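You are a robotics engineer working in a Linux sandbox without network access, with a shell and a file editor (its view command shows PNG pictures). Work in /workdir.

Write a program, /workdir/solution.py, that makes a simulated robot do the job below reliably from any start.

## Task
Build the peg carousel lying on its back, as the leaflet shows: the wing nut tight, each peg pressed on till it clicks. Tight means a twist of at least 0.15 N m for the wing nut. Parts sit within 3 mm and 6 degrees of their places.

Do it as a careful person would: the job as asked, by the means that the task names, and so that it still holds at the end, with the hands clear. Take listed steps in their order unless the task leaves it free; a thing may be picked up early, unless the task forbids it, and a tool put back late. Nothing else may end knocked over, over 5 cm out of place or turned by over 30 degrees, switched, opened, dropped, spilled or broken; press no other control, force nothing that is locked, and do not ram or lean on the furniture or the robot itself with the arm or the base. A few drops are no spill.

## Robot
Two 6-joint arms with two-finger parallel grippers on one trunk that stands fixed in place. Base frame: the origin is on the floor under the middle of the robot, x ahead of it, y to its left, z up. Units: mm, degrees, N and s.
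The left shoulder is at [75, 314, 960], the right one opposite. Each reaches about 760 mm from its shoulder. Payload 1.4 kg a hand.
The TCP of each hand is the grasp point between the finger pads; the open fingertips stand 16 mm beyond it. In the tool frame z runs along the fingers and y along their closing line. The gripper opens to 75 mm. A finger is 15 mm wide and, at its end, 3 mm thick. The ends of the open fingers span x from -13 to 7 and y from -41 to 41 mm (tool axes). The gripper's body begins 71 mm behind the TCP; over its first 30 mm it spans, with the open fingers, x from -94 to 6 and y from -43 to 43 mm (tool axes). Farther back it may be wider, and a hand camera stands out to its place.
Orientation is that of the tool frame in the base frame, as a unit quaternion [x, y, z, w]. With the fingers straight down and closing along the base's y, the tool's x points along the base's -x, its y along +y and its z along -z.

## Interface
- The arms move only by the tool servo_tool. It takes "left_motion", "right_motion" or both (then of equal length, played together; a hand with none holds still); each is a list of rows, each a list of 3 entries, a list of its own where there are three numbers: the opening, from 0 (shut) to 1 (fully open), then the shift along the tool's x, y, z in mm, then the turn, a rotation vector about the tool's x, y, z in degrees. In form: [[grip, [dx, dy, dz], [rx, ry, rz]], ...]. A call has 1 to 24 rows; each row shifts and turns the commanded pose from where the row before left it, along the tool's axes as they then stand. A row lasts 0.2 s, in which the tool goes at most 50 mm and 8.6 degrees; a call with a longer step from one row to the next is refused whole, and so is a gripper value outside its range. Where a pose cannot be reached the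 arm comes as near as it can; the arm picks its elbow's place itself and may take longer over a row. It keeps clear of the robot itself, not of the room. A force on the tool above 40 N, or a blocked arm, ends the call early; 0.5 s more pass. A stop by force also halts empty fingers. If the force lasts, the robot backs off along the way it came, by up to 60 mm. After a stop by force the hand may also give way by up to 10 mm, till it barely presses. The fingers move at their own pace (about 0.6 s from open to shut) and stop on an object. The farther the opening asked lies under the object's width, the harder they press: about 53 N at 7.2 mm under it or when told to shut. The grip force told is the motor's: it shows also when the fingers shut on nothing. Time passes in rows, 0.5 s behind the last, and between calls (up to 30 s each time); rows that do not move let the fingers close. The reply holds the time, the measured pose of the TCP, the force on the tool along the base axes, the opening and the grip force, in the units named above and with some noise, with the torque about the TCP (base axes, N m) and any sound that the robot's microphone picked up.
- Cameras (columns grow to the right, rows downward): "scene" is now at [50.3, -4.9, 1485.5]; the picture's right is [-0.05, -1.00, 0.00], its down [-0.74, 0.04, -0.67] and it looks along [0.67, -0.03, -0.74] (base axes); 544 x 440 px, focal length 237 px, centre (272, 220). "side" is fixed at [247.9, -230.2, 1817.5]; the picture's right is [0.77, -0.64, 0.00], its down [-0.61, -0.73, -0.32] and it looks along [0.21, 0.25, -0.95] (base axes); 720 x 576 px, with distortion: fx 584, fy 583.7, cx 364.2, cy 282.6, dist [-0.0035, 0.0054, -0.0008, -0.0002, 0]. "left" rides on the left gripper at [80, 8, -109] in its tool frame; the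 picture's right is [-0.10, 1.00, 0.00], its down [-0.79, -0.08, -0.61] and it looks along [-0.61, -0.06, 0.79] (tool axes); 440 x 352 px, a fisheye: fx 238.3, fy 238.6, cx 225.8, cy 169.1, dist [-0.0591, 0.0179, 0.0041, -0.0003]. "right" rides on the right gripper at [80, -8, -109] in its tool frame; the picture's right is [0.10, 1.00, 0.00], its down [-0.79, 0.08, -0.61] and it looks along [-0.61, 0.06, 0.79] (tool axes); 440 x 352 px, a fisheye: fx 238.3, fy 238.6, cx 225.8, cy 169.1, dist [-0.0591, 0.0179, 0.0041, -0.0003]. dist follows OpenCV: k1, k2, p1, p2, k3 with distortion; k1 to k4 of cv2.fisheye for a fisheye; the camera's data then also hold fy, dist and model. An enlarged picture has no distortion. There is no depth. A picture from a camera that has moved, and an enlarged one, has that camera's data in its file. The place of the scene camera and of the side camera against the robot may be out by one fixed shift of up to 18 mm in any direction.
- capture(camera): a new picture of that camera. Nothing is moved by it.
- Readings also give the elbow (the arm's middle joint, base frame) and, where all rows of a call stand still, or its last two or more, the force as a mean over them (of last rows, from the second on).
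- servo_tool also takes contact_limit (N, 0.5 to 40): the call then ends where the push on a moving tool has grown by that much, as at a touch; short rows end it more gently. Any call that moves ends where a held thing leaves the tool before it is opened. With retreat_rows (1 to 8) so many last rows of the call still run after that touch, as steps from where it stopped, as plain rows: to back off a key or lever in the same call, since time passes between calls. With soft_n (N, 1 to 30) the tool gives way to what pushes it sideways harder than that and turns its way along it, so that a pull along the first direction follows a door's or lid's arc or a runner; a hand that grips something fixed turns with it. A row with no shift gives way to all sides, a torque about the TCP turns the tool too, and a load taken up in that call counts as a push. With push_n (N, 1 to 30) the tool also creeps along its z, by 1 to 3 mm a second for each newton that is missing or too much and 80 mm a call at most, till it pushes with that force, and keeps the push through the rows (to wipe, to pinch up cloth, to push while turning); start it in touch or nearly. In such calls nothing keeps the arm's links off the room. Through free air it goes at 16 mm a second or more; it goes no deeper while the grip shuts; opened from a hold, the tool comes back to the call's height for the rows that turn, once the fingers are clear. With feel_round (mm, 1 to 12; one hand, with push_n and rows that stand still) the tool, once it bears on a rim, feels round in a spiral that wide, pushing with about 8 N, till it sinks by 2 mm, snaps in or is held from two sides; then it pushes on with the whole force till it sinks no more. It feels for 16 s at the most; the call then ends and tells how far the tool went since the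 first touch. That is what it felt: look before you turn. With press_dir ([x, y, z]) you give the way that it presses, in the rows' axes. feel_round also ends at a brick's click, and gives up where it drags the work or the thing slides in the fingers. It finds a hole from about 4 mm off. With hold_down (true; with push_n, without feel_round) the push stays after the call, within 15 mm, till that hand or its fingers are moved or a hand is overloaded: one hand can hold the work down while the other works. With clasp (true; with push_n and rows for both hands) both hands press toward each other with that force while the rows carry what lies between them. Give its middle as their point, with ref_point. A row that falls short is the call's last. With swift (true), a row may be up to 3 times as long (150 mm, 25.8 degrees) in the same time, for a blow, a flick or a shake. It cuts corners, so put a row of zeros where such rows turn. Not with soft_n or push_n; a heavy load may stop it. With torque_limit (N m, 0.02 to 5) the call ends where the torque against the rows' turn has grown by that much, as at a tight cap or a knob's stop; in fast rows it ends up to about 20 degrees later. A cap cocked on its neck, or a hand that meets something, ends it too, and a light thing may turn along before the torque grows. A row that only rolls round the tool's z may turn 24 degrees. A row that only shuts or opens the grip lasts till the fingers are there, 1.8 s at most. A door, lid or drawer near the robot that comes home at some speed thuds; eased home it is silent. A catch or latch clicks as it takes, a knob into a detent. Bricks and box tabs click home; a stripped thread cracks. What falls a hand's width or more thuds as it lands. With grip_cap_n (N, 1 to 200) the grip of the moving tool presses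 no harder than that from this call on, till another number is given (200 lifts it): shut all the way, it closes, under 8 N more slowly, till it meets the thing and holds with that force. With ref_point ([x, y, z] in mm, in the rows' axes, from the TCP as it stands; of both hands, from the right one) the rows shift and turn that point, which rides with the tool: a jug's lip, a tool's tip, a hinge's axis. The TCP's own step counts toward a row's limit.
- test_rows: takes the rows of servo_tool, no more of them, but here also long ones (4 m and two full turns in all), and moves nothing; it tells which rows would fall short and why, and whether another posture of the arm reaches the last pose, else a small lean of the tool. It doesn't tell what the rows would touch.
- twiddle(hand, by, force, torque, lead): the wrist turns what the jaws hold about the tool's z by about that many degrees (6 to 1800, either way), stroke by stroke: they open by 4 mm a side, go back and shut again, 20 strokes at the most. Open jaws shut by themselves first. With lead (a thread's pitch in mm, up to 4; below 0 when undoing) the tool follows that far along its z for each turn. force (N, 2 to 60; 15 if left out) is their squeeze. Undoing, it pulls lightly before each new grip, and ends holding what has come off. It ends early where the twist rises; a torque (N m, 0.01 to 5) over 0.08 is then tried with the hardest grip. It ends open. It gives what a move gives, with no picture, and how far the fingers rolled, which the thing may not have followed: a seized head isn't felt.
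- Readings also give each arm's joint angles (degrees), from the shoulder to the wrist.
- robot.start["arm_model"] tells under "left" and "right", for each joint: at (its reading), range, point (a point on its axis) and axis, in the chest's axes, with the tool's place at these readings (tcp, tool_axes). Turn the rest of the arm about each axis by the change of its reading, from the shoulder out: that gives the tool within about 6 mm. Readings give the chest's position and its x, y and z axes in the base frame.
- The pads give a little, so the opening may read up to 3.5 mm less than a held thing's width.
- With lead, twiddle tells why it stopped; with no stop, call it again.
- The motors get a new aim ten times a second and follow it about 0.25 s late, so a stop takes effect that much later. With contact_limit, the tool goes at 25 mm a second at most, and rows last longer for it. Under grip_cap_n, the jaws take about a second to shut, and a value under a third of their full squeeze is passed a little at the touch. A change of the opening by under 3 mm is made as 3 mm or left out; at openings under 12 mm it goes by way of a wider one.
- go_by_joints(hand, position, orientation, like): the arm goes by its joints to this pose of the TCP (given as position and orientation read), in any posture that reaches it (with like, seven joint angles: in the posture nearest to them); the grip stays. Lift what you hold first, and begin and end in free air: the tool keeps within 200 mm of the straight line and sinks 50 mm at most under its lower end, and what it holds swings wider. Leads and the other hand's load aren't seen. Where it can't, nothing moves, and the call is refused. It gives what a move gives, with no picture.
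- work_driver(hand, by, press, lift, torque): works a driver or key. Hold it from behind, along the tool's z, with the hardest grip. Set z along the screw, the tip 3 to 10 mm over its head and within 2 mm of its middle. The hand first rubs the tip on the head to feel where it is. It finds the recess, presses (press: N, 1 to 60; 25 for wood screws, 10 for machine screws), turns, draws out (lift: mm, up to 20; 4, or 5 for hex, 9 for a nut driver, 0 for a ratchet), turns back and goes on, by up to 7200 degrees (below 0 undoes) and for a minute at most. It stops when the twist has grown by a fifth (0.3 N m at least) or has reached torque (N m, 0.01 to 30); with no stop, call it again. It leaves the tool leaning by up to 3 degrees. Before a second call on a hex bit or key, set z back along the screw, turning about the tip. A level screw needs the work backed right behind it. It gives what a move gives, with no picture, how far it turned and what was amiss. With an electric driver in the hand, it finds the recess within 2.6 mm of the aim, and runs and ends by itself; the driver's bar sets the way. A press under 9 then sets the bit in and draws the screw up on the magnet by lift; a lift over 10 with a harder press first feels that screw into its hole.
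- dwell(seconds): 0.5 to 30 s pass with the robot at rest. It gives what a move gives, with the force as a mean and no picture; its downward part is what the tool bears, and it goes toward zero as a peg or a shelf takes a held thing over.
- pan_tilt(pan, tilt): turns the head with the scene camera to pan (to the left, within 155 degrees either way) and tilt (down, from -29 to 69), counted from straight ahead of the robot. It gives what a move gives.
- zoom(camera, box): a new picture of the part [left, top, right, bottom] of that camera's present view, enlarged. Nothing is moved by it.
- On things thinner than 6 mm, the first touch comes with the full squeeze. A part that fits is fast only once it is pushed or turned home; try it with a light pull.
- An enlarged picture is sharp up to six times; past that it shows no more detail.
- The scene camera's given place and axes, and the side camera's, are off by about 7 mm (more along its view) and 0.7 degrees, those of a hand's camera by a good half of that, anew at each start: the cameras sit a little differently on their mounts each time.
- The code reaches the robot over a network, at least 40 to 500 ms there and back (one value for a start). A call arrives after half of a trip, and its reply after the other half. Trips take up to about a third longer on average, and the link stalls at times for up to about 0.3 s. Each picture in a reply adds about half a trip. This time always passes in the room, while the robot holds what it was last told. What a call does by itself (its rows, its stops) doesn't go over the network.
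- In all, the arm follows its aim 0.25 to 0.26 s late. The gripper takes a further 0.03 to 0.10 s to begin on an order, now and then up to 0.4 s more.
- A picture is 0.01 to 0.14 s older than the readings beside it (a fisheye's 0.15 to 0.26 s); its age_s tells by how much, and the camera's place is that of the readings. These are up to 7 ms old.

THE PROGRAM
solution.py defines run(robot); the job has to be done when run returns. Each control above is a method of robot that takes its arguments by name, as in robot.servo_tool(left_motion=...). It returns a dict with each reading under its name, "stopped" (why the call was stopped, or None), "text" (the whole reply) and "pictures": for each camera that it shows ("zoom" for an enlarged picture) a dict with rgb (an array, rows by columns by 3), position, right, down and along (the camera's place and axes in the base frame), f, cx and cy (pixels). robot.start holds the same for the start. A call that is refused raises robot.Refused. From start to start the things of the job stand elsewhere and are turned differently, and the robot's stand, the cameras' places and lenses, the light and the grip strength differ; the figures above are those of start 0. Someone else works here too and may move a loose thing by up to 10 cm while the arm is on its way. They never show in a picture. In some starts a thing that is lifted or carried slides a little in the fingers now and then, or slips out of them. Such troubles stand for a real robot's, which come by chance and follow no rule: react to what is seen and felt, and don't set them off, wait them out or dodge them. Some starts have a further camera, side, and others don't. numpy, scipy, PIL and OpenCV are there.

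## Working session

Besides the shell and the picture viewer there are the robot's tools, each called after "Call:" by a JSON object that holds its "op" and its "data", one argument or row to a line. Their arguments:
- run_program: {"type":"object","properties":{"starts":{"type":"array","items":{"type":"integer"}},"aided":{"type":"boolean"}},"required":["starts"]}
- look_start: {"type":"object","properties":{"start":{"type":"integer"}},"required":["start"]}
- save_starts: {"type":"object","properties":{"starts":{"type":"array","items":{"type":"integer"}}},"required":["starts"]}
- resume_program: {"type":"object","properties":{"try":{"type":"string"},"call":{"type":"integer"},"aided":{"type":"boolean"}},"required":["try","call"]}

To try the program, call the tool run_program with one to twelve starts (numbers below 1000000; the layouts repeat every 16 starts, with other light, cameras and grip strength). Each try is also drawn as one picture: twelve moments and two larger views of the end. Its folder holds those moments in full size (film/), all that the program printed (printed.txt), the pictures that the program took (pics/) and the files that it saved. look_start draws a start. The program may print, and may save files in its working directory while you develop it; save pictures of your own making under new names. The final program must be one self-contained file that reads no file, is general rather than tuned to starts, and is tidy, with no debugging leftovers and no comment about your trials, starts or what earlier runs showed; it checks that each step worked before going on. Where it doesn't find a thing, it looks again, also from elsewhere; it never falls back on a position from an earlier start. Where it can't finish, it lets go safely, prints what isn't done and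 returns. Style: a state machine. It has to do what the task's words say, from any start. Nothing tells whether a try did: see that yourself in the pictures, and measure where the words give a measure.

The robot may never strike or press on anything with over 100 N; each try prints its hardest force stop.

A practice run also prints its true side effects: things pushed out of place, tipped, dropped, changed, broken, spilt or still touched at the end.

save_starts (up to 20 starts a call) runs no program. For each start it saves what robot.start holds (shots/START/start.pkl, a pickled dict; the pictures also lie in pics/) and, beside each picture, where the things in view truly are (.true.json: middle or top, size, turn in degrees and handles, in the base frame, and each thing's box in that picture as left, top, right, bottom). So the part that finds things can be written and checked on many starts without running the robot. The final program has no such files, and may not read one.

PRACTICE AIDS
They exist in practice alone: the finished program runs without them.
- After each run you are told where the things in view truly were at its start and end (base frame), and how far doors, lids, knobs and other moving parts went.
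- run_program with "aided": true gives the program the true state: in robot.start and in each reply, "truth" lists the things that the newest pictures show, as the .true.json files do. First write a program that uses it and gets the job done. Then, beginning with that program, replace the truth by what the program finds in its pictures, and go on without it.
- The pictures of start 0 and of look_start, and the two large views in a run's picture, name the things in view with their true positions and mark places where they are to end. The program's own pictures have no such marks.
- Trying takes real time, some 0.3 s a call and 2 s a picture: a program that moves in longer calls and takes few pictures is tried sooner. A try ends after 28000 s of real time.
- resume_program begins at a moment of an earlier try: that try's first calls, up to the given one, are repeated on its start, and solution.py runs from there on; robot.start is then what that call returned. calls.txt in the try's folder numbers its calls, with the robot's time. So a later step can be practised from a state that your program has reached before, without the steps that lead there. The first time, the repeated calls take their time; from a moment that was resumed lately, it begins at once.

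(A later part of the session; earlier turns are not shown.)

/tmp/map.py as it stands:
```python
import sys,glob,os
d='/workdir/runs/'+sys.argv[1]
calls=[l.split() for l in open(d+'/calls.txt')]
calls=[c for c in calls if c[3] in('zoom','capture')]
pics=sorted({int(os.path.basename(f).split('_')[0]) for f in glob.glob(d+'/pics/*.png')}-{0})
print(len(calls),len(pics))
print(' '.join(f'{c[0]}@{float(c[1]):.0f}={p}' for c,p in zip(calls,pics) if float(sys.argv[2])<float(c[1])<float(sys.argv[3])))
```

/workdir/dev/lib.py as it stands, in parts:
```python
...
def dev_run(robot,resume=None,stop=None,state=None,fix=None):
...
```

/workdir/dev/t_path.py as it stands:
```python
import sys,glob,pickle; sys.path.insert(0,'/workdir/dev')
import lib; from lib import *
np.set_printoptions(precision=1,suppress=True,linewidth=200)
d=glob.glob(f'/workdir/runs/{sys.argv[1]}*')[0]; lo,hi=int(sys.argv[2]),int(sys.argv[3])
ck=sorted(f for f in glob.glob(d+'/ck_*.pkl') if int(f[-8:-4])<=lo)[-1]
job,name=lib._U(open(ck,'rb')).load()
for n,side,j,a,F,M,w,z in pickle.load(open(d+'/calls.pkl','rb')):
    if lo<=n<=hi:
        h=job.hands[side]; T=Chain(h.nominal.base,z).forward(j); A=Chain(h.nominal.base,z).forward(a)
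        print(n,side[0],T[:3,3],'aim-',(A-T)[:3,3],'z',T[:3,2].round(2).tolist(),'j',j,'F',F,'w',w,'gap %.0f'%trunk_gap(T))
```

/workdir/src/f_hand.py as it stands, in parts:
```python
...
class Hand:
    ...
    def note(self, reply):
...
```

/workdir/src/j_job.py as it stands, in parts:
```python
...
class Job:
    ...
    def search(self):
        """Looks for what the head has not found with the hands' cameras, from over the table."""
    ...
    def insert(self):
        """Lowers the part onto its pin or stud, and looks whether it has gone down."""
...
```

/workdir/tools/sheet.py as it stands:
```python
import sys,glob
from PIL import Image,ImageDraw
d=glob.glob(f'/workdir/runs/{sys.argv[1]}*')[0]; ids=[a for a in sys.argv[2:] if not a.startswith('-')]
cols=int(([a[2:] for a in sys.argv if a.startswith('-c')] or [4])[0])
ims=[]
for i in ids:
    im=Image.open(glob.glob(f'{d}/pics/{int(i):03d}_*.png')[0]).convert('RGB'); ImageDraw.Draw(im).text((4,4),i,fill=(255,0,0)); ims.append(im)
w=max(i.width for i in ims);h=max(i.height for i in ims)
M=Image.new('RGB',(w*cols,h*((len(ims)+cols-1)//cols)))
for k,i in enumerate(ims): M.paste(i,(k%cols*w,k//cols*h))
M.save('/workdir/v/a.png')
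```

View /workdir/v/a.png

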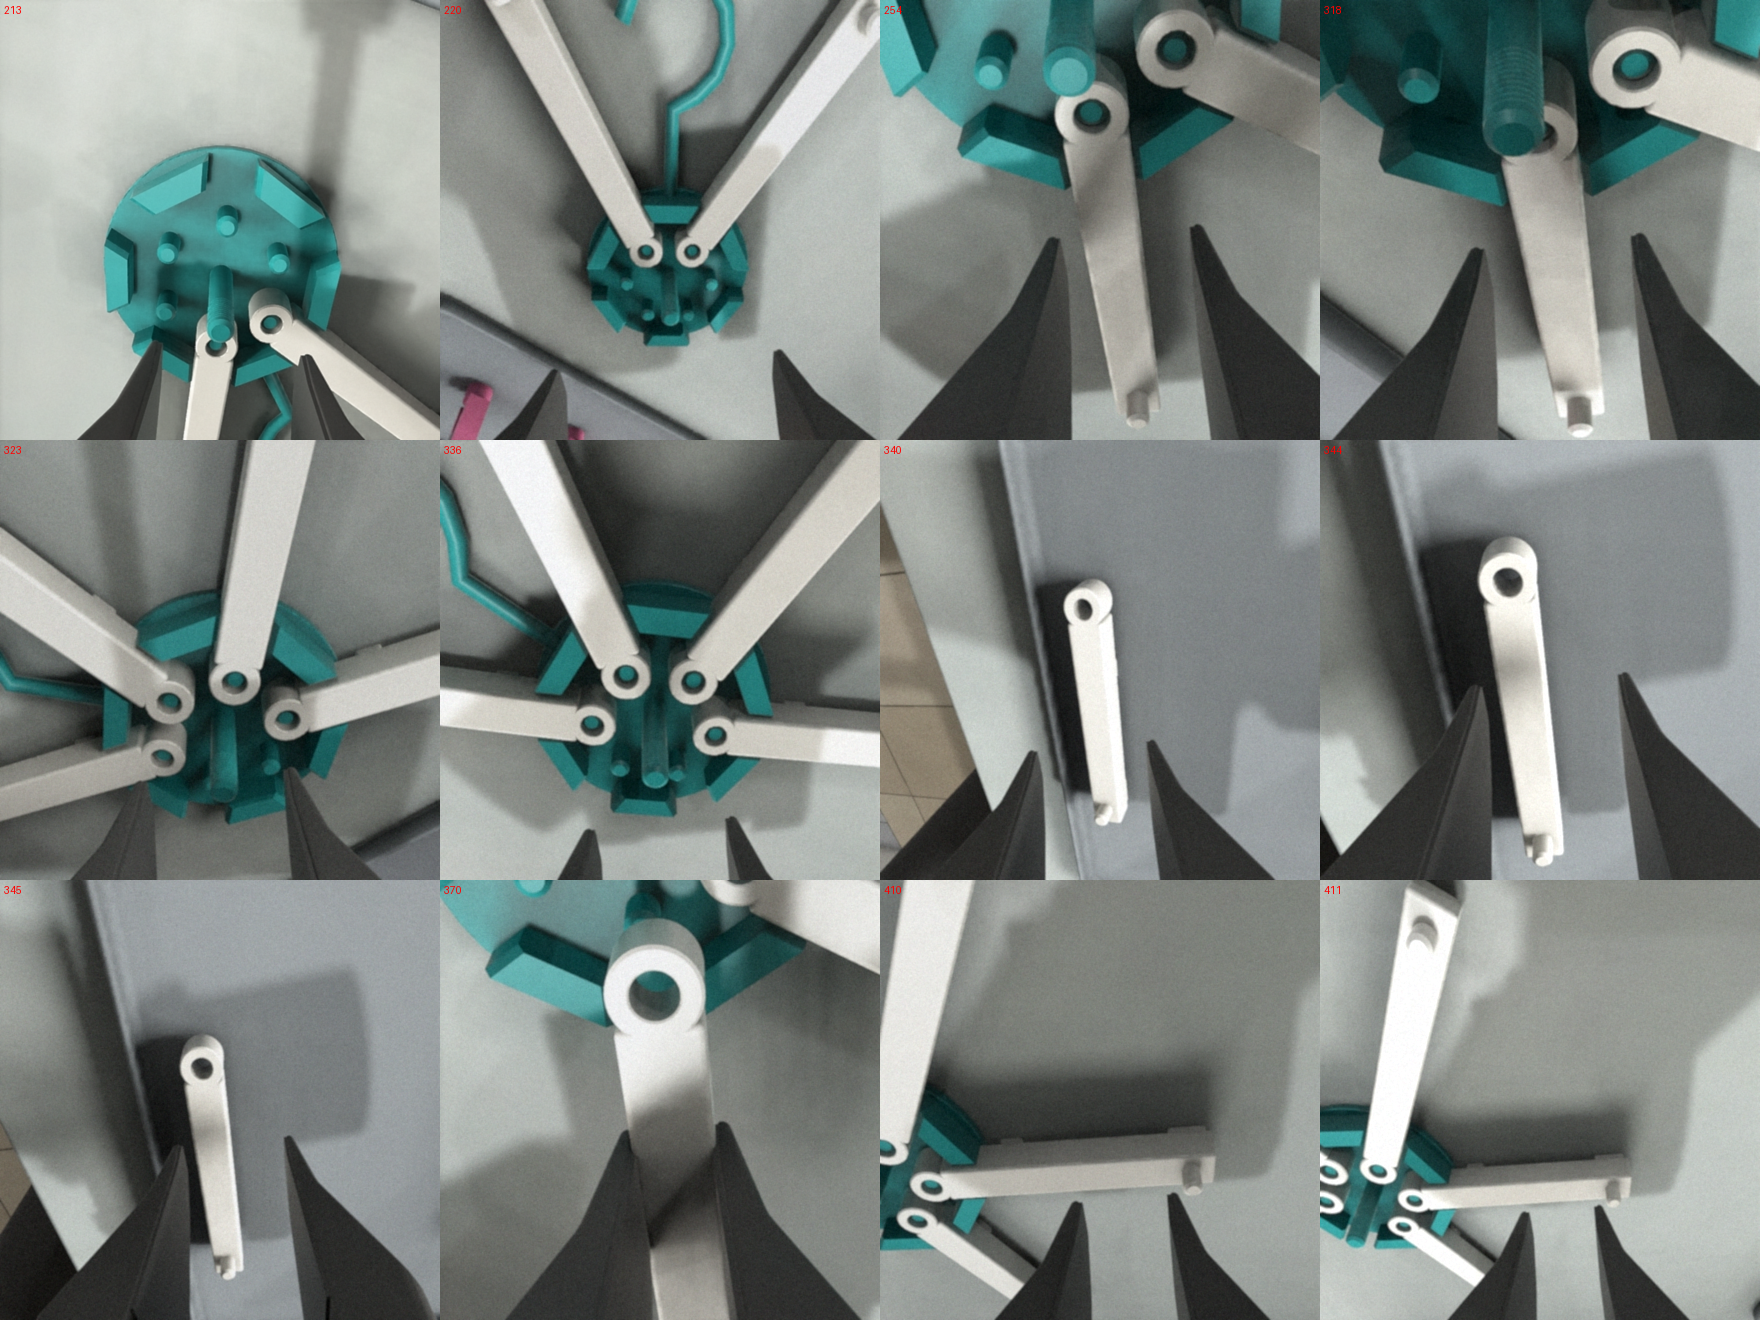

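```bash
cd /workdir && python /tmp/map.py 065_start205 0 310; python tools/sheet.py 065_start205 043 044 045 048 071 169 172 189 -c4; awk '$2>85 && $2<140' runs/065_start205/calls.txt | awk '{printf "%s:%s:%s ", $1,$2,substr($4,1,3)}'
```

```text
170 170
2@6=3 4@12=6 6@14=8 7@15=9 8@17=10 9@18=11 10@18=12 11@20=13 15@32=19 16@34=20 20@44=25 30@64=38 34@74=43 35@75=44 36@76=45 38@79=48 53@108=68 54@109=69 55@111=70 56@112=71 57@112=72 58@114=73 62@129=79 63@130=80 66@138=84 69@142=87 77@162=97 78@162=98 79@163=99 84@170=105 85@171=106 88@176=110 89@176=111 93@182=115 97@195=120 99@198=122 106@212=131 107@212=132 108@213=133 111@218=136 112@218=137 116@225=142 117@225=143 120@230=146 121@230=147 122@231=148 128@240=155 129@240=156 132@245=159 133@245=160 137@251=165 141@260=169 143@262=172 156@289=186 157@290=187 158@292=188 159@292=189 160@293=190 161@294=191 165@309=196 166@310=197
42:85.9:ser 43:87.4:ser 44:89.0:ser 45:90.5:ser 46:91.6:ser 47:92.7:ser 48:94.2:ser 49:96.4:ser 50:102.1:ser 51:106.2:ser 52:107.6:pan 53:108.0:cap 54:108.6:zoo 55:111.0:zoo 56:111.6:zoo 57:112.2:zoo 58:113.8:zoo 59:125.1:ser 60:127.2:ser 61:128.3:go_ 62:128.7:zoo 63:129.7:zoo 64:136.2:ser 65:137.3:go_ 66:137.7:zoo 67:139.8:ser 
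```

View /workdir/v/a.png

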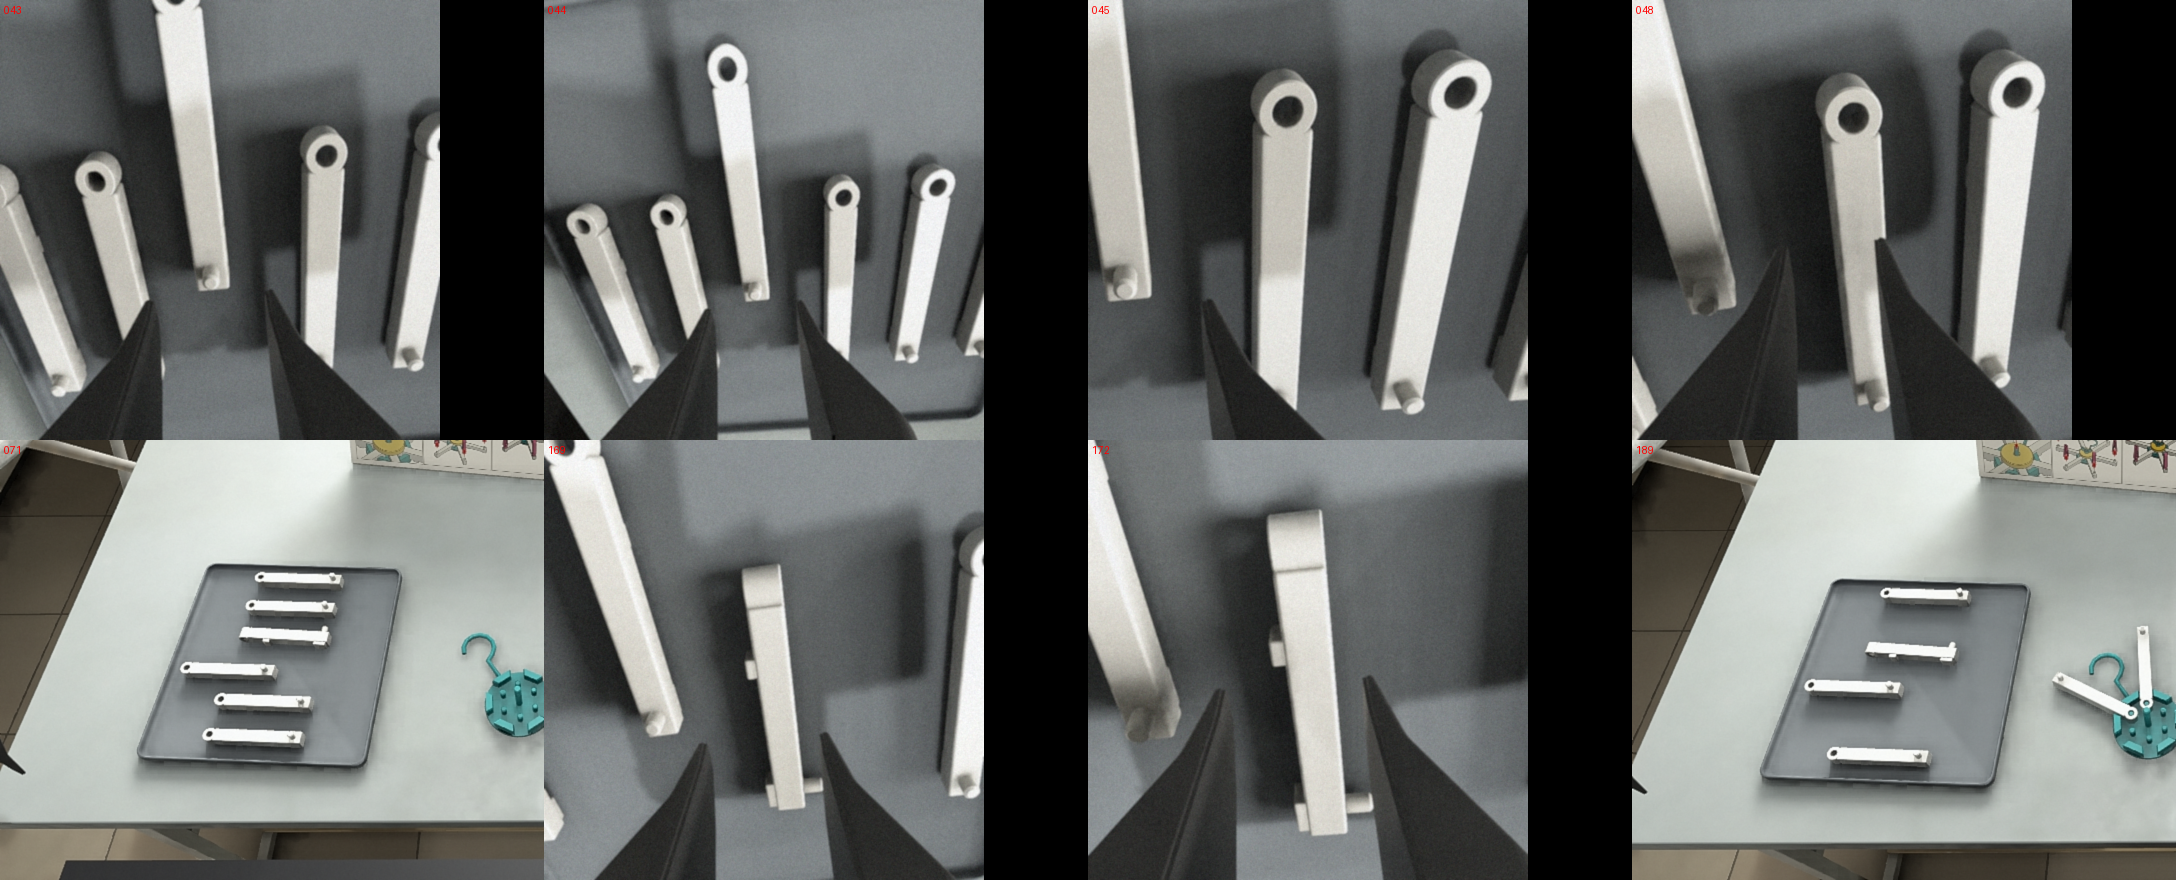

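```bash
cd /workdir && sed -n '/^def dev_run/,/^def [a-z]*(/p' dev/lib.py | head -70; cat src/e_kin.py; cat src/c_parts.py
```

```text
def dev_run(robot,resume=None,stop=None,state=None,fix=None):
    DBG['stop']=stop; DBG['log']=open('log.txt','w'); t=time.time()
    if resume:
        DBG['robot']=spy=Spy.__new__(Spy); spy.r=robot; spy.pics=0; spy.Refused=robot.Refused; spy.start=robot.start; spy.n=resume[1]
        job,name=_U(open(_g.glob(f'/workdir/runs/{resume[0]}*/ck_{resume[1]:04d}.pkl')[0],'rb')).load()
    else:
        DBG['robot']=Spy(robot); job=Job(DBG['robot']); name='survey'
    try:
        if fix: fix(job)
        DBG['state']=getattr(job,state or name); job.run()
    except SystemExit: pass
    except Exception: traceback.print_exc(limit=-3)
    finally:
        pickle.dump(DBG['calls'],open('calls.pkl','wb')); print('real %.0f s, cpu %.0f s'%(time.time()-t,time.process_time()))

def true_poses():
    T=DBG.get('truth') or []
    if isinstance(T,dict): T=T.get('things',[t for v in T.values() if isinstance(v,dict) for t in v.get('things',[])])
    out=[]
    for t in T:
        c=np.array(t['centre']); n=t['name']
        if n=='carousel hub': out.append((HUB,flat(*(c-37*heading(t['yaw']+90))[:2],740,t['yaw']+60),t))
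        elif n=='carousel arm': out.append((ARM,flat(*c,t['yaw'])@pose((-48.75,0,-14)),t))
        elif n in('locking disc','wing nut','swivel peg'):
            sh={'locking disc':DISC,'wing nut':NUT,'swivel peg':PEG}[n]; out.append((sh,flat(*c,t['yaw'])@pose(-sh.middle),t))
    return out
def true_offset(job):
    P=true_poses(); st=job.step; me=job.hand.tool@job.held
    held=[p for p in P if p[0] is st.kind.shape]
    if not held: return ''
    h=min(held,key=lambda p:np.linalg.norm((p[1]-me)[:3,3])-2*min(p[1][2,3]-745,10))
    if st.carrier: seats=[T@pose((96,0,ARM_TOP)) for s,T,t in P if s is ARM]
    else: seats=[T@st.seat for s,T,t in P if s is HUB]
    if not seats: return ''
    seat=min(seats,key=lambda T:apart(T,h[1]))
    return f"TRUE {job.seat[:3,:3].T@(h[1]-seat)[:3,3]} tilt {h[2]['tilt']}"


def swings():
# ---------------------------------------------------------------------------------------------
# Kinematics. Joints: swing, shoulder, elbow, wrist pitch, wrist yaw, roll
# ---------------------------------------------------------------------------------------------
SHOULDER_Z, SHOULDER_OUT, UPPER_ARM, FOREARM, WRIST_LINK = 960.0, 20.0, 263.9, 252.3, 74.0
WRIST_TO_TCP = np.array([44.1, 0.0, 166.3])
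JOINT_LOW = np.array([-140.0, -88.0, 9.0, -74.2, -88.0, -118.0])
JOINT_HIGH = np.array([140.0, 118.0, 161.0, 101.7, 88.0, 118.0])
WORKING_POSTURE = np.array([0.0, 47.5, 64.0, 68.5, 0.0, 0.0])
FINE_JOINTS = [1, 3, 4]


class Chain:
    """An arm whose joints read short by `zero`. At the working posture the TCP's place reads true even so."""

    def __init__(self, shoulder, zero=np.zeros(6)):
        self.base, self.zero = np.array([shoulder[0], shoulder[1], SHOULDER_Z]), zero
        self.base = self.base + (self.forward(WORKING_POSTURE - zero) - self.forward(WORKING_POSTURE))[:3, 3]

    def forward(self, q):
        q = q + self.zero
        a = np.radians(np.cumsum(q[1:4]))
        links = np.array([UPPER_ARM, FOREARM, WRIST_LINK])
        swing = about(2, q[0])
        R = swing @ about(1, q[1:4].sum()) @ about(0, q[4]) @ about(2, q[5])
        wrist = self.base + swing @ (SHOULDER_OUT + links @ np.sin(a), 0, links @ np.cos(a))
        return pose(wrist + R @ WRIST_TO_TCP, R)

    def inverse(self, T):
        """The joint angles for a pose; the elbow comes out negative where it is out of reach."""
        x, y, z = T[:3, 3] - T[:3, :3] @ WRIST_TO_TCP - self.base
        swing = np.degrees(np.arctan2(y, x))
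        R = about(2, -swing) @ T[:3, :3]
        pitch = np.arctan2(R[0, 2], R[2, 2]) % (2 * np.pi)
        out = np.hypot(x, y) - SHOULDER_OUT - WRIST_LINK * np.sin(pitch)
        up = z - WRIST_LINK * np.cos(pitch)
        cosine = (out ** 2 + up ** 2 - UPPER_ARM ** 2 - FOREARM ** 2) / (2 * UPPER_ARM * FOREARM)
        elbow = np.arccos(max(cosine, -1)) if cosine <= 1 else -np.arccosh(cosine)
        shoulder = np.arctan2(out, up) - np.arctan2(FOREARM * np.sin(elbow), UPPER_ARM + FOREARM * np.cos(elbow))
        return np.r_[swing, np.degrees([shoulder, elbow, pitch - shoulder - elbow,
                                        np.arcsin(np.clip(-R[1, 2], -1, 1)), np.arctan2(R[1, 0], R[1, 1])])] - self.zero

    def levers(self, q, point):
        """For a degree of each joint: how a point of the tool shifts, and how the tool turns."""
        T = self.forward(q)
        moved = [self.forward(q + 0.1 * step) for step in np.eye(6)]
        return np.array([np.r_[apply(M, point) - apply(T, point), rotvec(M @ inv(T))] for M in moved]).T / 0.1

    def reaching(self, q, place):
        """These joint angles, with shoulder and wrist alone turned so that the TCP comes to this place."""
        for _ in range(3):
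            miss = place - self.forward(q)[:3, 3]
            q = q + np.linalg.solve(self.levers(q, (0, 0, 0))[:3, FINE_JOINTS], miss) @ np.eye(6)[FINE_JOINTS]
        return q

    def short_of(self, T, distance):
        """The pose backed off from T with the elbow kept, whose moving makes an outstretched arm swing wide."""
        return self.forward(self.reaching(self.inverse(T), backed_off(T, distance)[:3, 3]))

    def margin(self, T, joints=slice(None)):
        """How many degrees the tightest joint has to spare at this pose."""
        q = self.inverse(T)
        return np.minimum(q - JOINT_LOW, JOINT_HIGH - q)[joints].min()

    def within_reach(self, T, margin=8.0):
        """The pose itself, or else the same place with the fingers leaning outward as far as needed."""
        outward = unit((T[:3, 3] - self.base) * (1, 1, 0))
        options = [pose(T[:3, 3], rot(np.cross(outward, UP) * lean) @ T[:3, :3]) for lean in range(0, 70, 3)]
        return max(options, key=lambda option: min(self.margin(option, slice(1, 4)), margin))


def limited(q):
    """Joint angles within their ranges; an arm stretched too far draws in without sinking."""
    bend = max(0.0, JOINT_LOW[2] + 1 - q[2]) * np.array([0, -0.49, 1, -0.51, 0, 0])
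    return np.clip(q + bend, JOINT_LOW + 1, JOINT_HIGH - 1)


# ---------------------------------------------------------------------------------------------
# The parts of the kit, each with its origin at the bottom of its bore or stud, and the fingers
# ---------------------------------------------------------------------------------------------
TABLE_Z, TRAY_Z = 740.0, 744.0
PIN_RADIUS, PIN_TOP, CENTRE_STUD_TOP = 21.0, 15.8, 43.9
ARM_LENGTH, ARM_STUD, ARM_UNDERSIDE, ARM_TOP, ARM_STUD_TOP = 105.0, 96.0, 4.1, 17.4, 28.0
ARM_EYE, DISC_TOP, NUT_TOP, PEG_TOP = 7.5, 10.0, 22.0, 74.0
HOOK_YAW = 30.0
HOOK_WIRE = np.array([(x, 0, 3) for x in range(46, 73, 2)] + [(92, 0, 3) + 20 * heading(a) for a in range(-180, 50, 6)])
SLOT_ORDER = (60, 0, 300, 240, 180, 120)


def hub_shape():
    solids = [lathe([(40.9, 0), (40.9, 3.35)], TEAL, sides=72),
              lathe([(3.9, 3.35), (3.9, 42.6), (2.8, CENTRE_STUD_TOP)], TEAL)]
    wall = [(x, side * (x * np.tan(np.pi / 6) - gap / np.cos(np.pi / 6)), z)
            for z, inner, gap in ((3.35, 30.7, 7.57), (13.7, 30.7, 7.57), (PIN_TOP, 31.0, 8.97))
            for x in (inner, 38.15) for side in (-1, 1)]
    for yaw in SLOT_ORDER:
        solids.append(lathe([(3.35, 3.35), (3.35, 14.5), (2.2, PIN_TOP)], TEAL,
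                            at=heading(yaw)[:2] * PIN_RADIUS))
        solids.append(Solid(apply(flat(0, 0, 0, yaw + 30), wall), TEAL))
    hook = heading(HOOK_YAW)
    return Shape(solids, mute=[rod(38 * hook + 3 * UP, 72 * hook + 3 * UP, 3.3, HIDDEN)])


def arm_shape():
    def block(x0, x1, z0, z1, half):
        return slab([(x0, z0), (x1, z0), (x0, z1), (x1, z1)], half, WHITE)

    return Shape([block(2.7, ARM_LENGTH, ARM_UNDERSIDE, ARM_TOP, 6.92),
                  lathe([(ARM_EYE, ARM_UNDERSIDE), (ARM_EYE, ARM_TOP)], WHITE, sides=36),
                  block(22.4, 33.55, 0, ARM_UNDERSIDE, 5.95),
                  block(88.9, 104.3, 0, ARM_UNDERSIDE, 5.95)],
                 rims=[rim(3.82, ARM_TOP)],
                 mute=[lathe([(3.5, ARM_TOP), (3.5, 26.9), (2.3, ARM_STUD_TOP)], WHITE, at=(ARM_STUD, 0))])


def disc_shape():
    return Shape([lathe([(26.9, 0), (28, 1.3), (28, 8.6), (26.9, DISC_TOP)], YELLOW, sides=60)],
                 rims=[rim(6.0, DISC_TOP, 1.0)])


def nut_shape():
    wing = [(6.0, 0.6), (21.0, 9.8), (21.1, NUT_TOP), (13.0, NUT_TOP), (6.0, 11.9)]
    return Shape([lathe([(8.95, 0), (8.95, 11.5)], TEAL, sides=32)]
                 + [slab([(side * x, z) for x, z in wing], 2.53, TEAL) for side in (-1, 1)],
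                 rims=[rim(4.4, 11.5)])


def peg_shape():
    leg = [(9.15, 13.35), (6.6, 13.35), (1.75, 41.5), (6.75, 41.5)]
    jaw = [(1.75, 41.5), (6.75, 41.5), (5.6, 67.9), (3.05, PEG_TOP), (0.05, 70.85), (0.05, 57.0)]
    solids = [lathe([(7.5, 0), (7.5, 12.5)], PINK, sides=32)]
    solids += [slab([(side * x, z) for x, z in outline], 6.1, PINK)
               for outline in (leg, jaw) for side in (-1, 1)]
    return Shape(solids, mute=[rod((0, -6.4, 42), (0, 6.4, 42), 3.2, HIDDEN),
                               lathe([(7.4, 12), (7.4, 15), (6, 18)], HIDDEN)])


def finger_shape(side, colour, margin=0.0):
    """One finger in the tool frame, with its pad at y = 0."""
    sections = [(15.95 + margin, 6.4, -6.6, 0.0, 2.55), (-11.5, 7.2, -28.0, 0.4, 7.0),
                (-49.15, 6.9, -61.7, 3.0, 23.1), (-66.0, 6.8, -74.5, 3.0, 26.1)]
    return [Solid([(x, side * y, z) for z, front, back, inner, outer in pair
                   for x in (front + margin, back - margin) for y in (inner - margin, outer + margin)], colour)
            for pair in zip(sections, sections[1:])]


HUB, ARM, DISC, NUT, PEG = hub_shape(), arm_shape(), disc_shape(), nut_shape(), peg_shape()
FINGERS = {side: Shape(finger_shape(side, HIDDEN, 1.0)) for side in (-1, 1)}
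PALM = Shape([slab([(8, -59), (8, -120), (-94, -120), (-94, -59)], 70, HIDDEN, spacing=50)])
OPEN_FINGERS = Shape([Solid(solid.corners + (0, side * 37.5, 0), BLACK)
                      for side in (-1, 1) for solid in finger_shape(side, BLACK)], mute=PALM.solids)
```

```bash
cd /workdir && grep -n "stop" dev/lib.py | head; cat > solution.py <<'E'
import sys; sys.path.insert(0,'/workdir/dev')
from lib import *
def run(robot):
    dev_run(robot, stop=52)
E
```

```text
43:    extra={k:v for k,v in r.items() if not k.startswith(('left','right','chest','head','clock','text','pictures','truth','stops so','stopped'))}
44:    known=('left','right','chest','head','clock','stops so')
83:    stop=DBG.get('stop')
84:    if stop and stop(job,state.__name__): raise SystemExit
85:def dev_run(robot,resume=None,stop=None,state=None,fix=None):
86:    DBG['stop']=stop; DBG['log']=open('log.txt','w'); t=time.time()
```

Call:
{"op": "run_program", "data": {
  "starts": [205],
  "aided": true
}}

```text
start 205: the program ran to its end; ended at 0 s after 0 calls; force stops 0; side effects: none; picture: runs/066_start205/film.png
truly, at the start (base frame, mm): carousel hub middle [436.0, 59.0, 761.0], turned 0.0 degrees; carousel arm middle [316.0, 343.0, 758.0], turned -92.0 degrees; carousel arm middle [359.0, 341.0, 758.0], turned -92.0 degrees; carousel arm middle [402.0, 340.0, 758.0], turned -92.0 degrees; carousel arm middle [445.0, 338.0, 758.0], turned -92.0 degrees; carousel arm middle [488.0, 336.0, 758.0], turned -92.0 degrees; carousel arm middle [531.0, 334.0, 758.0], turned -92.0 degrees; locking disc middle [524.0, -212.0, 749.0], turned -93.0 degrees; swivel peg middle [366.0, -177.0, 781.0], turned -93.0 degrees; swivel peg middle [362.0, -252.0, 781.0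], turned -93.0 degrees; swivel peg middle [357.0, -327.0, 781.0], turned -93.0 degrees; swivel peg middle [436.0, -181.0, 781.0], turned -93.0 degrees; swivel peg middle [431.0, -256.0, 781.0], turned -93.0 degrees; swivel peg middle [427.0, -331.0, 781.0], turned -93.0 degrees; wing nut middle [518.0, -316.0, 755.0], turned -93.0 degrees; peg tray middle [446.0, -257.0, 746.0], turned -93.0 degrees
truly, at the end (base frame, mm): carousel hub middle [436.0, 59.0, 761.0], turned 0.0 degrees; carousel arm middle [316.0, 343.0, 758.0], turned -92.0 degrees; carousel arm middle [359.0, 341.0, 758.0], turned -92.0 degrees; carousel arm middle [402.0, 340.0, 758.0], turned -92.0 degrees; carousel arm middle [445.0, 338.0, 758.0], turned -92.0 degrees; carousel arm middle [488.0, 336.0, 758.0], turned -92.0 degrees; carousel arm middle [531.0, 334.0, 758.0], turned -92.0 degrees; locking disc middle [524.0, -212.0, 749.0], turned -93.0 degrees; swivel peg middle [366.0, -177.0, 781.0], turned -93.0 degrees; swivel peg middle [362.0, -252.0, 781.0], turned -93.0 degrees; swivel peg middle [357.0, -327.0, 781.0], turned -93.0 degrees; swivel peg middle [436.0, -181.0, 781.0], turned -93.0 degrees; swivel peg middle [431.0, -256.0, 781.0], turned -93.0 degrees; swivel peg middle [427.0, -331.0, 781.0], turned -93.0 degrees; wing nut middle [518.0, -316.0, 755.0], turned -93.0 degrees; peg tray middle [446.0, -257.0, 746.0], turned -93.0 degrees
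Traceback (most recent call last):
  File "/workdir/dev/lib.py", line 94, in dev_run
    DBG['state']=getattr(job,state or name); job.run()
                                             ~~~~~~~^^
  File "/workdir/src/j_job.py", line 32, in run
    checkpoint(self, state)  # dbg
    ~~~~~~~~~~^^^^^^^^^^^^^
  File "/workdir/dev/lib.py", line 84, in checkpoint
    if stop and stop(job,state.__name__): raise SystemExit
                ~~~~^^^^^^^^^^^^^^^^^^^^
TypeError: 'int' object is not callable
real 0 s, cpu 1 s
```

```bash
cd /workdir && cat > solution.py <<'E'
import sys; sys.path.insert(0,'/workdir/dev')
from lib import *
def run(robot):
    dev_run(robot, stop=lambda job,name: name in ('recover','carry'))
E
```

```text
(no output)
```

Call:
{"op": "run_program", "data": {
  "starts": [205],
  "aided": true
}}

```text
start 205: the program ran to its end; ended at 90 s after 42 calls; force stops 0; side effects: pc arm2 is still touched; picture: runs/067_start205/film.png
truly, at the start (base frame, mm): carousel hub middle [436.0, 59.0, 761.0], turned 0.0 degrees; carousel arm middle [316.0, 343.0, 758.0], turned -92.0 degrees; carousel arm middle [359.0, 341.0, 758.0], turned -92.0 degrees; carousel arm middle [402.0, 340.0, 758.0], turned -92.0 degrees; carousel arm middle [445.0, 338.0, 758.0], turned -92.0 degrees; carousel arm middle [488.0, 336.0, 758.0], turned -92.0 degrees; carousel arm middle [531.0, 334.0, 758.0], turned -92.0 degrees; locking disc middle [524.0, -212.0, 749.0], turned -93.0 degrees; swivel peg middle [366.0, -177.0, 781.0], turned -93.0 degrees; swivel peg middle [362.0, -252.0, 781.0], turned -93.0 degrees; swivel peg middle [357.0, -327.0, 781.0], turned -93.0 degrees; swivel peg middle [436.0, -181.0, 781.0], turned -93.0 degrees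; swivel peg middle [431.0, -256.0, 781.0], turned -93.0 degrees; swivel peg middle [427.0, -331.0, 781.0], turned -93.0 degrees; wing nut middle [518.0, -316.0, 755.0], turned -93.0 degrees; peg tray middle [446.0, -257.0, 746.0], turned -93.0 degrees
truly, at the end (base frame, mm): carousel hub middle [392.0, 67.0, 761.0], turned -55.0 degrees; carousel arm middle [316.0, 343.0, 758.0], turned -92.0 degrees; carousel arm middle [359.0, 341.0, 758.0], turned -92.0 degrees; carousel arm middle [401.0, 340.0, 758.0], turned -92.0 degrees; carousel arm middle [445.0, 338.0, 758.0], turned -92.0 degrees; carousel arm middle [488.0, 336.0, 758.0], turned -92.0 degrees; carousel arm middle [531.0, 334.0, 758.0], turned -92.0 degrees; locking disc middle [524.0, -212.0, 749.0], turned -93.0 degrees; swivel peg middle [366.0, -177.0, 781.0], turned -93.0 degrees; swivel peg middle [362.0, -252.0, 781.0], turned -93.0 degrees; swivel peg middle [357.0, -327.0, 781.0], turned -93.0 degrees; swivel peg middle [436.0, -181.0, 781.0], turned -93.0 degrees; swivel peg middle [431.0, -256.0, 781.0], turned -93.0 degrees; swivel peg middle [427.0, -331.0, 781.0], turned -93.0 degrees; wing nut middle [518.0, -316.0, 755.0], turned -93.0 degrees; arm tray middle [424.0, 339.0, 746.0], turned -92.0 degrees
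real 40 s, cpu 13 s
```

```bash
cd /workdir && sed -n '/STATE fetch/,$p' runs/067_start205/log.txt | cut -c1-220; python dev/t_path.py 067_start205 31 52 | cut -c1-200
```

```text
[31] STATE fetch
[34] reset [-0.  0. -0.  0. -0.  0.] 78.20
[35] sight 0.98 249 raw [-3.7 -1.1 -1.3] now [-3.2 -1.3] 0.58 zero [ 0.   1.   0.2  1.6 -1.4  0.2]
[35] grasp arm [404.2 387.8] 0.00 35.80 [0. 0. 0.]
[36]   steer [4.8 0.7 3.2] -0.56 0.20 [-0.7 -0.2  0. ]
[37]   steer [2.7 0.9 2.7] -0.45 0.19 [-0.3 -0.3  0. ]
[38] sight 0.93 248 raw [-0.7 -1.4 -0. ] now [-0.7 -1.4] -0.14 zero [ 0.   1.1  0.2  1.4 -1.4  0.2]
[39]   steer [ 2.5 -0.7  1.4] -0.30 0.31 [-0.3  0.3  0. ]
[40] descent arm 105.17 [-0.7 -2.7  1.1] [ 0.6 -0.5 -0.2] [0.  0.1 0.2 0.3 0.2 0. ]
[40]   steer [2.7 0.6 1.1] -0.17 0.14 [-0.5 -0.2 -0. ]
[41]   steer [1.3 0.8 0.9] -0.13 0.15 [-0.2 -0.2  0. ]
[41] grasp error [-0.8 -1.3  0.9] [ 0.3 -0.1 -0. ]
[42] width 13.30
[42] STATE carry
32 l [401.7 354.8 849.2] aim- [4.3 2.1 4.6] z [-0.01, 0.0, -1.0] j [ 2.6 19.5 98.2 60.   1.4 93.4] F [ 4.7 -0.2 -0.6] w 35.6 gap 173
33 l [401.9 355.  823.7] aim- [4.  1.  1.3] z [-0.01, 0.0, -1.0] j [  2.6  22.2 101.   54.5   1.4  95.3] F [-0.3 -0.8 -0.8] w 35.6 gap 171
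36 l [398.2 354.1 789.8] aim- [4.8 0.7 3.2] z [-0.0, 0.0, -1.0] j [  2.5  26.3 105.   46.1   1.4  94.3] F [ 0.8  1.1 -1.2] w 35.6 gap 168
37 l [400.3 353.9 790.3] aim- [2.8 0.4 2.8] z [0.01, -0.0, -1.0] j [  2.5  26.2 105.   45.7   1.5  94.3] F [ 0.4  0.3 -1. ] w 35.6 gap 169
39 l [399.7 354.1 780.6] aim- [ 2.5 -0.7  1.4] z [-0.0, -0.0, -1.0] j [  2.5  28.  105.   44.4   1.4  94.3] F [-0.7  0.7  0.5] w 35.6 gap 169
40 l [399.5 352.8 763.9] aim- [2.7 0.6 1.1] z [-0.01, -0.01, -1.0] j [  2.5  30.9 105.2  41.8   1.8  94.3] F [-3.3  0.  -0.6] w 35.6 gap 169
41 l [400.9 352.6 764.1] aim- [ 0.7  0.3 -0.1] z [-0.01, -0.01, -1.0] j [  2.4  31.  105.1  41.6   1.8  94.2] F [0.5 0.2 0.8] w 35.6 gap 170
42 l [401.  352.7 764.1] aim- [ 0.6  0.2 -0.1] z [-0.01, -0.01, -1.0] j [  2.4  31.  105.   41.6   1.8  94.2] F [1.1 0.6 0.4] w 13.3 gap 171
```

```bash
cd /workdir && sed -n 26,36p runs/065_start205/calls.txt; cat > solution.py <<'E'
import sys; sys.path.insert(0,'/workdir/dev')
from lib import *
def fix(job):
    for h in job.hands.values(): h.note(job.robot.start); h.aim=h.read
def run(robot):
    dev_run(robot, resume=('067_start205',31), fix=fix, stop=lambda job,name: name in ('recover','carry'))
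E
```

```text
26 58.3 s servo_tool
27 59.4 s servo_tool
28 60.9 s servo_tool
29 63.5 s servo_tool
30 63.9 s zoom
31 70.9 s servo_tool
32 72.8 s servo_tool
33 73.9 s go_by_joints
34 74.3 s zoom
35 75.3 s zoom
36 76.1 s zoom
```

Call:
{"op": "resume_program", "data": {
  "try": "065_start205",
  "call": 30,
  "aided": true
}}

```text
start 205: the program ran to its end; ended at 88 s after 14 calls; force stops 0; side effects: pc arm3 is still touched; picture: runs/068_start205/film.png
truly, at the start (base frame, mm): carousel hub middle [436.0, 59.0, 761.0], turned 0.0 degrees; carousel arm middle [316.0, 343.0, 758.0], turned -92.0 degrees; carousel arm middle [359.0, 341.0, 758.0], turned -92.0 degrees; carousel arm middle [402.0, 340.0, 758.0], turned -92.0 degrees; carousel arm middle [445.0, 338.0, 758.0], turned -92.0 degrees; carousel arm middle [488.0, 336.0, 758.0], turned -92.0 degrees; carousel arm middle [531.0, 334.0, 758.0], turned -92.0 degrees; locking disc middle [524.0, -212.0, 749.0], turned -93.0 degrees; swivel peg middle [366.0, -177.0, 781.0], turned -93.0 degrees; swivel peg middle [362.0, -252.0, 781.0], turned -93.0 degrees; swivel peg middle [357.0, -327.0, 781.0], turned -93.0 degrees; swivel peg middle [436.0, -181.0, 781.0], turned -93.0 degrees; swivel peg middle [431.0, -256.0, 781.0], turned -93.0 degrees; swivel peg middle [427.0, -331.0, 781.0], turned -93.0 degrees; wing nut middle [518.0, -316.0, 755.0], turned -93.0 degrees; peg tray middle [446.0, -257.0, 746.0], turned -93.0 degrees
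truly, at the end (base frame, mm): carousel hub middle [393.0, 66.0, 761.0], turned -55.0 degrees; carousel arm middle [316.0, 343.0, 758.0], turned -92.0 degrees; carousel arm middle [359.0, 341.0, 758.0], turned -92.0 degrees; carousel arm middle [400.0, 393.0, 758.0], turned -92.0 degrees; carousel arm middle [444.0, 338.0, 759.0], turned -91.0 degrees; carousel arm middle [488.0, 336.0, 758.0], turned -92.0 degrees; carousel arm middle [531.0, 334.0, 758.0], turned -92.0 degrees; locking disc middle [524.0, -212.0, 749.0], turned -93.0 degrees; swivel peg middle [366.0, -177.0, 781.0], turned -93.0 degrees; swivel peg middle [362.0, -252.0, 781.0], turned -93.0 degrees; swivel peg middle [357.0, -327.0, 781.0], turned -93.0 degrees; swivel peg middle [436.0, -181.0, 781.0], turned -93.0 degrees; swivel peg middle [431.0, -256.0, 781.0], turned -93.0 degrees; swivel peg middle [427.0, -331.0, 781.0], turned -93.0 degrees; wing nut middle [518.0, -316.0, 755.0], turned -93.0 degrees; arm tray middle [424.0, 339.0, 746.0], turned -92.0 degrees
real 9 s, cpu 2 s
```

```bash
cd /workdir && d=$(ls -d runs/068*); sed -n '/STATE fetch/,$p' $d/log.txt | cut -c1-220; python dev/t_path.py $(basename $d) 31 52 | cut -c1-200
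```

```text
[31] STATE fetch
[34] reset [-0.1 -0.   0.  -0.  -0.  -0.1] 72.90
[37] sight 0.98 246 raw [39.2 -2.9 -3.7] now [40.1 -3. ] 0.57 zero [-0.   0.4  0.2  1.8 -1.6  0.2]
[37] grasp arm [447.5 386.1] 18.30 22.80 [12. -0.  0.]
[38]   steer [4.7 1.4 2.7] -0.27 0.42 [-1.  -0.4  0. ]
[39] sight 0.96 200 raw [-0.3  0.1 -0.9] now [-0.4  0.2] 0.21 zero [-0.   0.4  0.3  1.3 -1.4  0. ]
[40]   steer [3.3 0.9 2.7] -0.33 0.25 [-0.6 -0.3 -0. ]
[41]   steer [2.3 0.9 2.2] -0.28 0.27 [-0.3 -0.3 -0. ]
[42] descent arm 107.06 [-0.4 -4.3  0.8] [0.9 0.1 0.1] [ 0.   0.   0.3  0.5  0.1 -0.1]
[42]   steer [4.1 0.3 1.6] -0.14 0.25 [-0.9 -0.   0. ]
[43]   steer [1.9 0.9 1.3] -0.12 0.21 [-0.4 -0.3  0. ]
[44]   steer [0.  0.6 0.5] -0.05 0.27 [ 0.  -0.2  0. ]
[44] grasp error [-0.6 -0.1  0.5] [-0.  0.  0.]
[45] width 13.30
[45] STATE carry
[45] SWING hub 363 45 5 |   .   .   .   .   .   . | nut 
32 l [401.8 355.2 853.5] aim- [4.1 2.9 0.6] z [-0.0, 0.01, -1.0] j [ 2.5 19.  97.9 60.5  1.  92.8] F [ 4.6 -0.4  0. ] w 35.6 gap 173
33 l [403.7 355.2 827.2] aim- [ 2.2  0.9 -2.2] z [-0.01, 0.01, -1.0] j [  2.5  22.  100.4  55.1   1.1  95. ] F [ 0.  -0.3 -0.8] w 35.6 gap 173
38 l [433.4 352.  790.9] aim- [4.7 1.4 2.7] z [0.19, -0.01, -0.98] j [  2.4  25.2 107.5  34.3   2.4  94.2] F [ 0.  -0.5  0. ] w 22.6 gap 189
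40 l [436.8 352.6 780.2] aim- [3.3 0.9 2.7] z [0.19, -0.01, -0.98] j [  2.3  27.7 106.9  32.6   2.2  94.3] F [-1.6 -0.6 -0.4] w 22.6 gap 192
41 l [437.8 352.6 780.7] aim- [2.2 0.1 2.1] z [0.19, -0.01, -0.98] j [  2.3  27.6 106.8  32.5   2.2  94.4] F [-0.1 -0.2 -0.6] w 22.6 gap 193
42 l [439.5 353.1 764.6] aim- [4.1 0.3 1.6] z [0.19, -0.0, -0.98] j [  2.4  30.6 107.1  29.2   2.2  94.2] F [-0.8 -0.5 -0.1] w 22.6 gap 194
43 l [441.6 352.4 764.9] aim- [1.4 0.8 0.4] z [0.2, -0.01, -0.98] j [  2.3  30.6 106.9  29.    2.2  94.3] F [ 1.  -0.9  0.8] w 22.6 gap 196
44 l [443.6 352.7 765.8] aim- [-0.4  0.6 -0.3] z [0.21, -0.0, -0.98] j [  2.2  30.6 106.9  28.6   2.   94.3] F [-0.2  0.5 -0.1] w 22.6 gap 197
45 l [443.5 353.1 765.7] aim- [-0.3  0.2 -0.2] z [0.21, -0.0, -0.98] j [  2.3  30.6 106.9  28.5   2.   94.3] F [-0.1  0.1 -0.2] w 13.3 gap 197
```

```bash
cd /workdir && cat > /tmp/q4.py <<'E'
import re,glob,sys,numpy as np
np.set_printoptions(precision=2,suppress=True,linewidth=160)
D={}; S={}
for f in sum([glob.glob(f'/workdir/runs/{r}_start*/log.txt') for r in sys.argv[1:]],[]):
    L=open(f).read().split('\n'); op=None
    for i,l in enumerate(L):
        m=re.match(r'\[\d+\] grasp (arm|disc|wing nut|peg) \[.*?\] (\S+) (\S+)',l)
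        if m:
            op=float(m[3]); p=L[i-1]; n=re.search(r'now \[(.*?)\]',p)
            if n: S.setdefault(m[1],[]).append(np.linalg.norm(np.array(n[1].split(),float)))
        m=re.match(r'\[\d+\] descent (arm|disc|wing nut|peg|hub) (\S+) \[(.*?)\] \[(.*?)\] \[(.*?)\]',l)
        if m: D.setdefault(m[1],[]).append(np.r_[op or 0,float(m[2]),np.array(m[3].split(),float),np.array(m[5].split(),float)])
for k,v in D.items():
    v=np.array(v); print(k,len(v),'\n mean',v.mean(0),'\n std ',v.std(0),'\n |y| pct',np.percentile(abs(v[:,3]),[50,75,90,97,100]),'openings',np.unique(v[:,0].round(),return_counts=True))
for k,v in S.items(): print(k,np.percentile(v,[50,90,97,100]),np.sort(v)[-8:])
E
python /tmp/q4.py 060 062 063 064; grep -l descent runs/*/log.txt | wc -l
```

```text
hub 23 
 mean [16.9  50.35  0.39  0.29 -0.95  0.01 -0.13  0.03  0.24 -0.06  0.  ] 
 std  [16.37 12.65  1.48  1.65  1.73  0.08  0.22  0.26  0.28  0.16  0.08] 
 |y| pct [0.7  2.   2.78 3.61 4.4 ] openings (array([ 0., 29., 36.]), array([11,  6,  6]))
arm 62 
 mean [34.26 66.11  0.91 -1.46 -0.18 -0.01  0.01 -0.01  0.38 -0.26 -0.  ] 
 std  [ 2.84 25.14  1.15  1.73  1.23  0.07  0.22  0.25  0.34  0.29  0.08] 
 |y| pct [1.35 2.88 3.67 5.12 6.5 ] openings (array([29., 36.]), array([14, 48]))
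disc 10 
 mean [75.   34.61  1.27 -0.18 -2.   -0.02 -0.23  0.03  0.58  0.05  0.03] 
 std  [0.   5.98 1.19 1.16 0.8  0.04 0.13 0.25 0.28 0.16 0.06] 
 |y| pct [0.7  0.85 1.56 2.57 3.  ] openings (array([75.]), array([10]))
wing nut 22 
 mean [54.91 51.43  1.19 -0.11 -0.69 -0.03 -0.   -0.09  0.48  0.08 -0.  ] 
 std  [11.95 16.71  1.64  0.79  1.25  0.08  0.18  0.2   0.27  0.13  0.08] 
 |y| pct [0.6  0.88 1.28 1.45 1.7 ] openings (array([44., 68.]), array([12, 10]))
peg 60 
 mean [44.   77.22  0.53 -0.25  0.    0.    0.02  0.03  0.21 -0.05 -0.01] 
 std  [ 0.   16.16  0.85  1.71  1.25  0.07  0.18  0.13  0.27  0.18  0.08] 
 |y| pct [1.1  1.9  3.1  3.59 3.9 ] openings (array([44.]), array([60]))
arm [ 3.06  8.66 43.56 45.11] [ 8.25  8.76  9.1  13.38 40.23 43.51 43.88 45.11]
disc [ 3.61  7.83  9.89 10.77] [ 2.16  2.52  2.8   4.41  5.03  6.26  7.5  10.77]
wing nut [3.4  7.34 8.78 9.4 ] [1.97 2.92 3.31 3.49 3.51 4.22 7.11 9.4 ]
peg [2.29 4.96 7.03 8.7 ] [4.75 4.95 4.99 5.   5.3  6.9  7.47 8.7 ]
13
```

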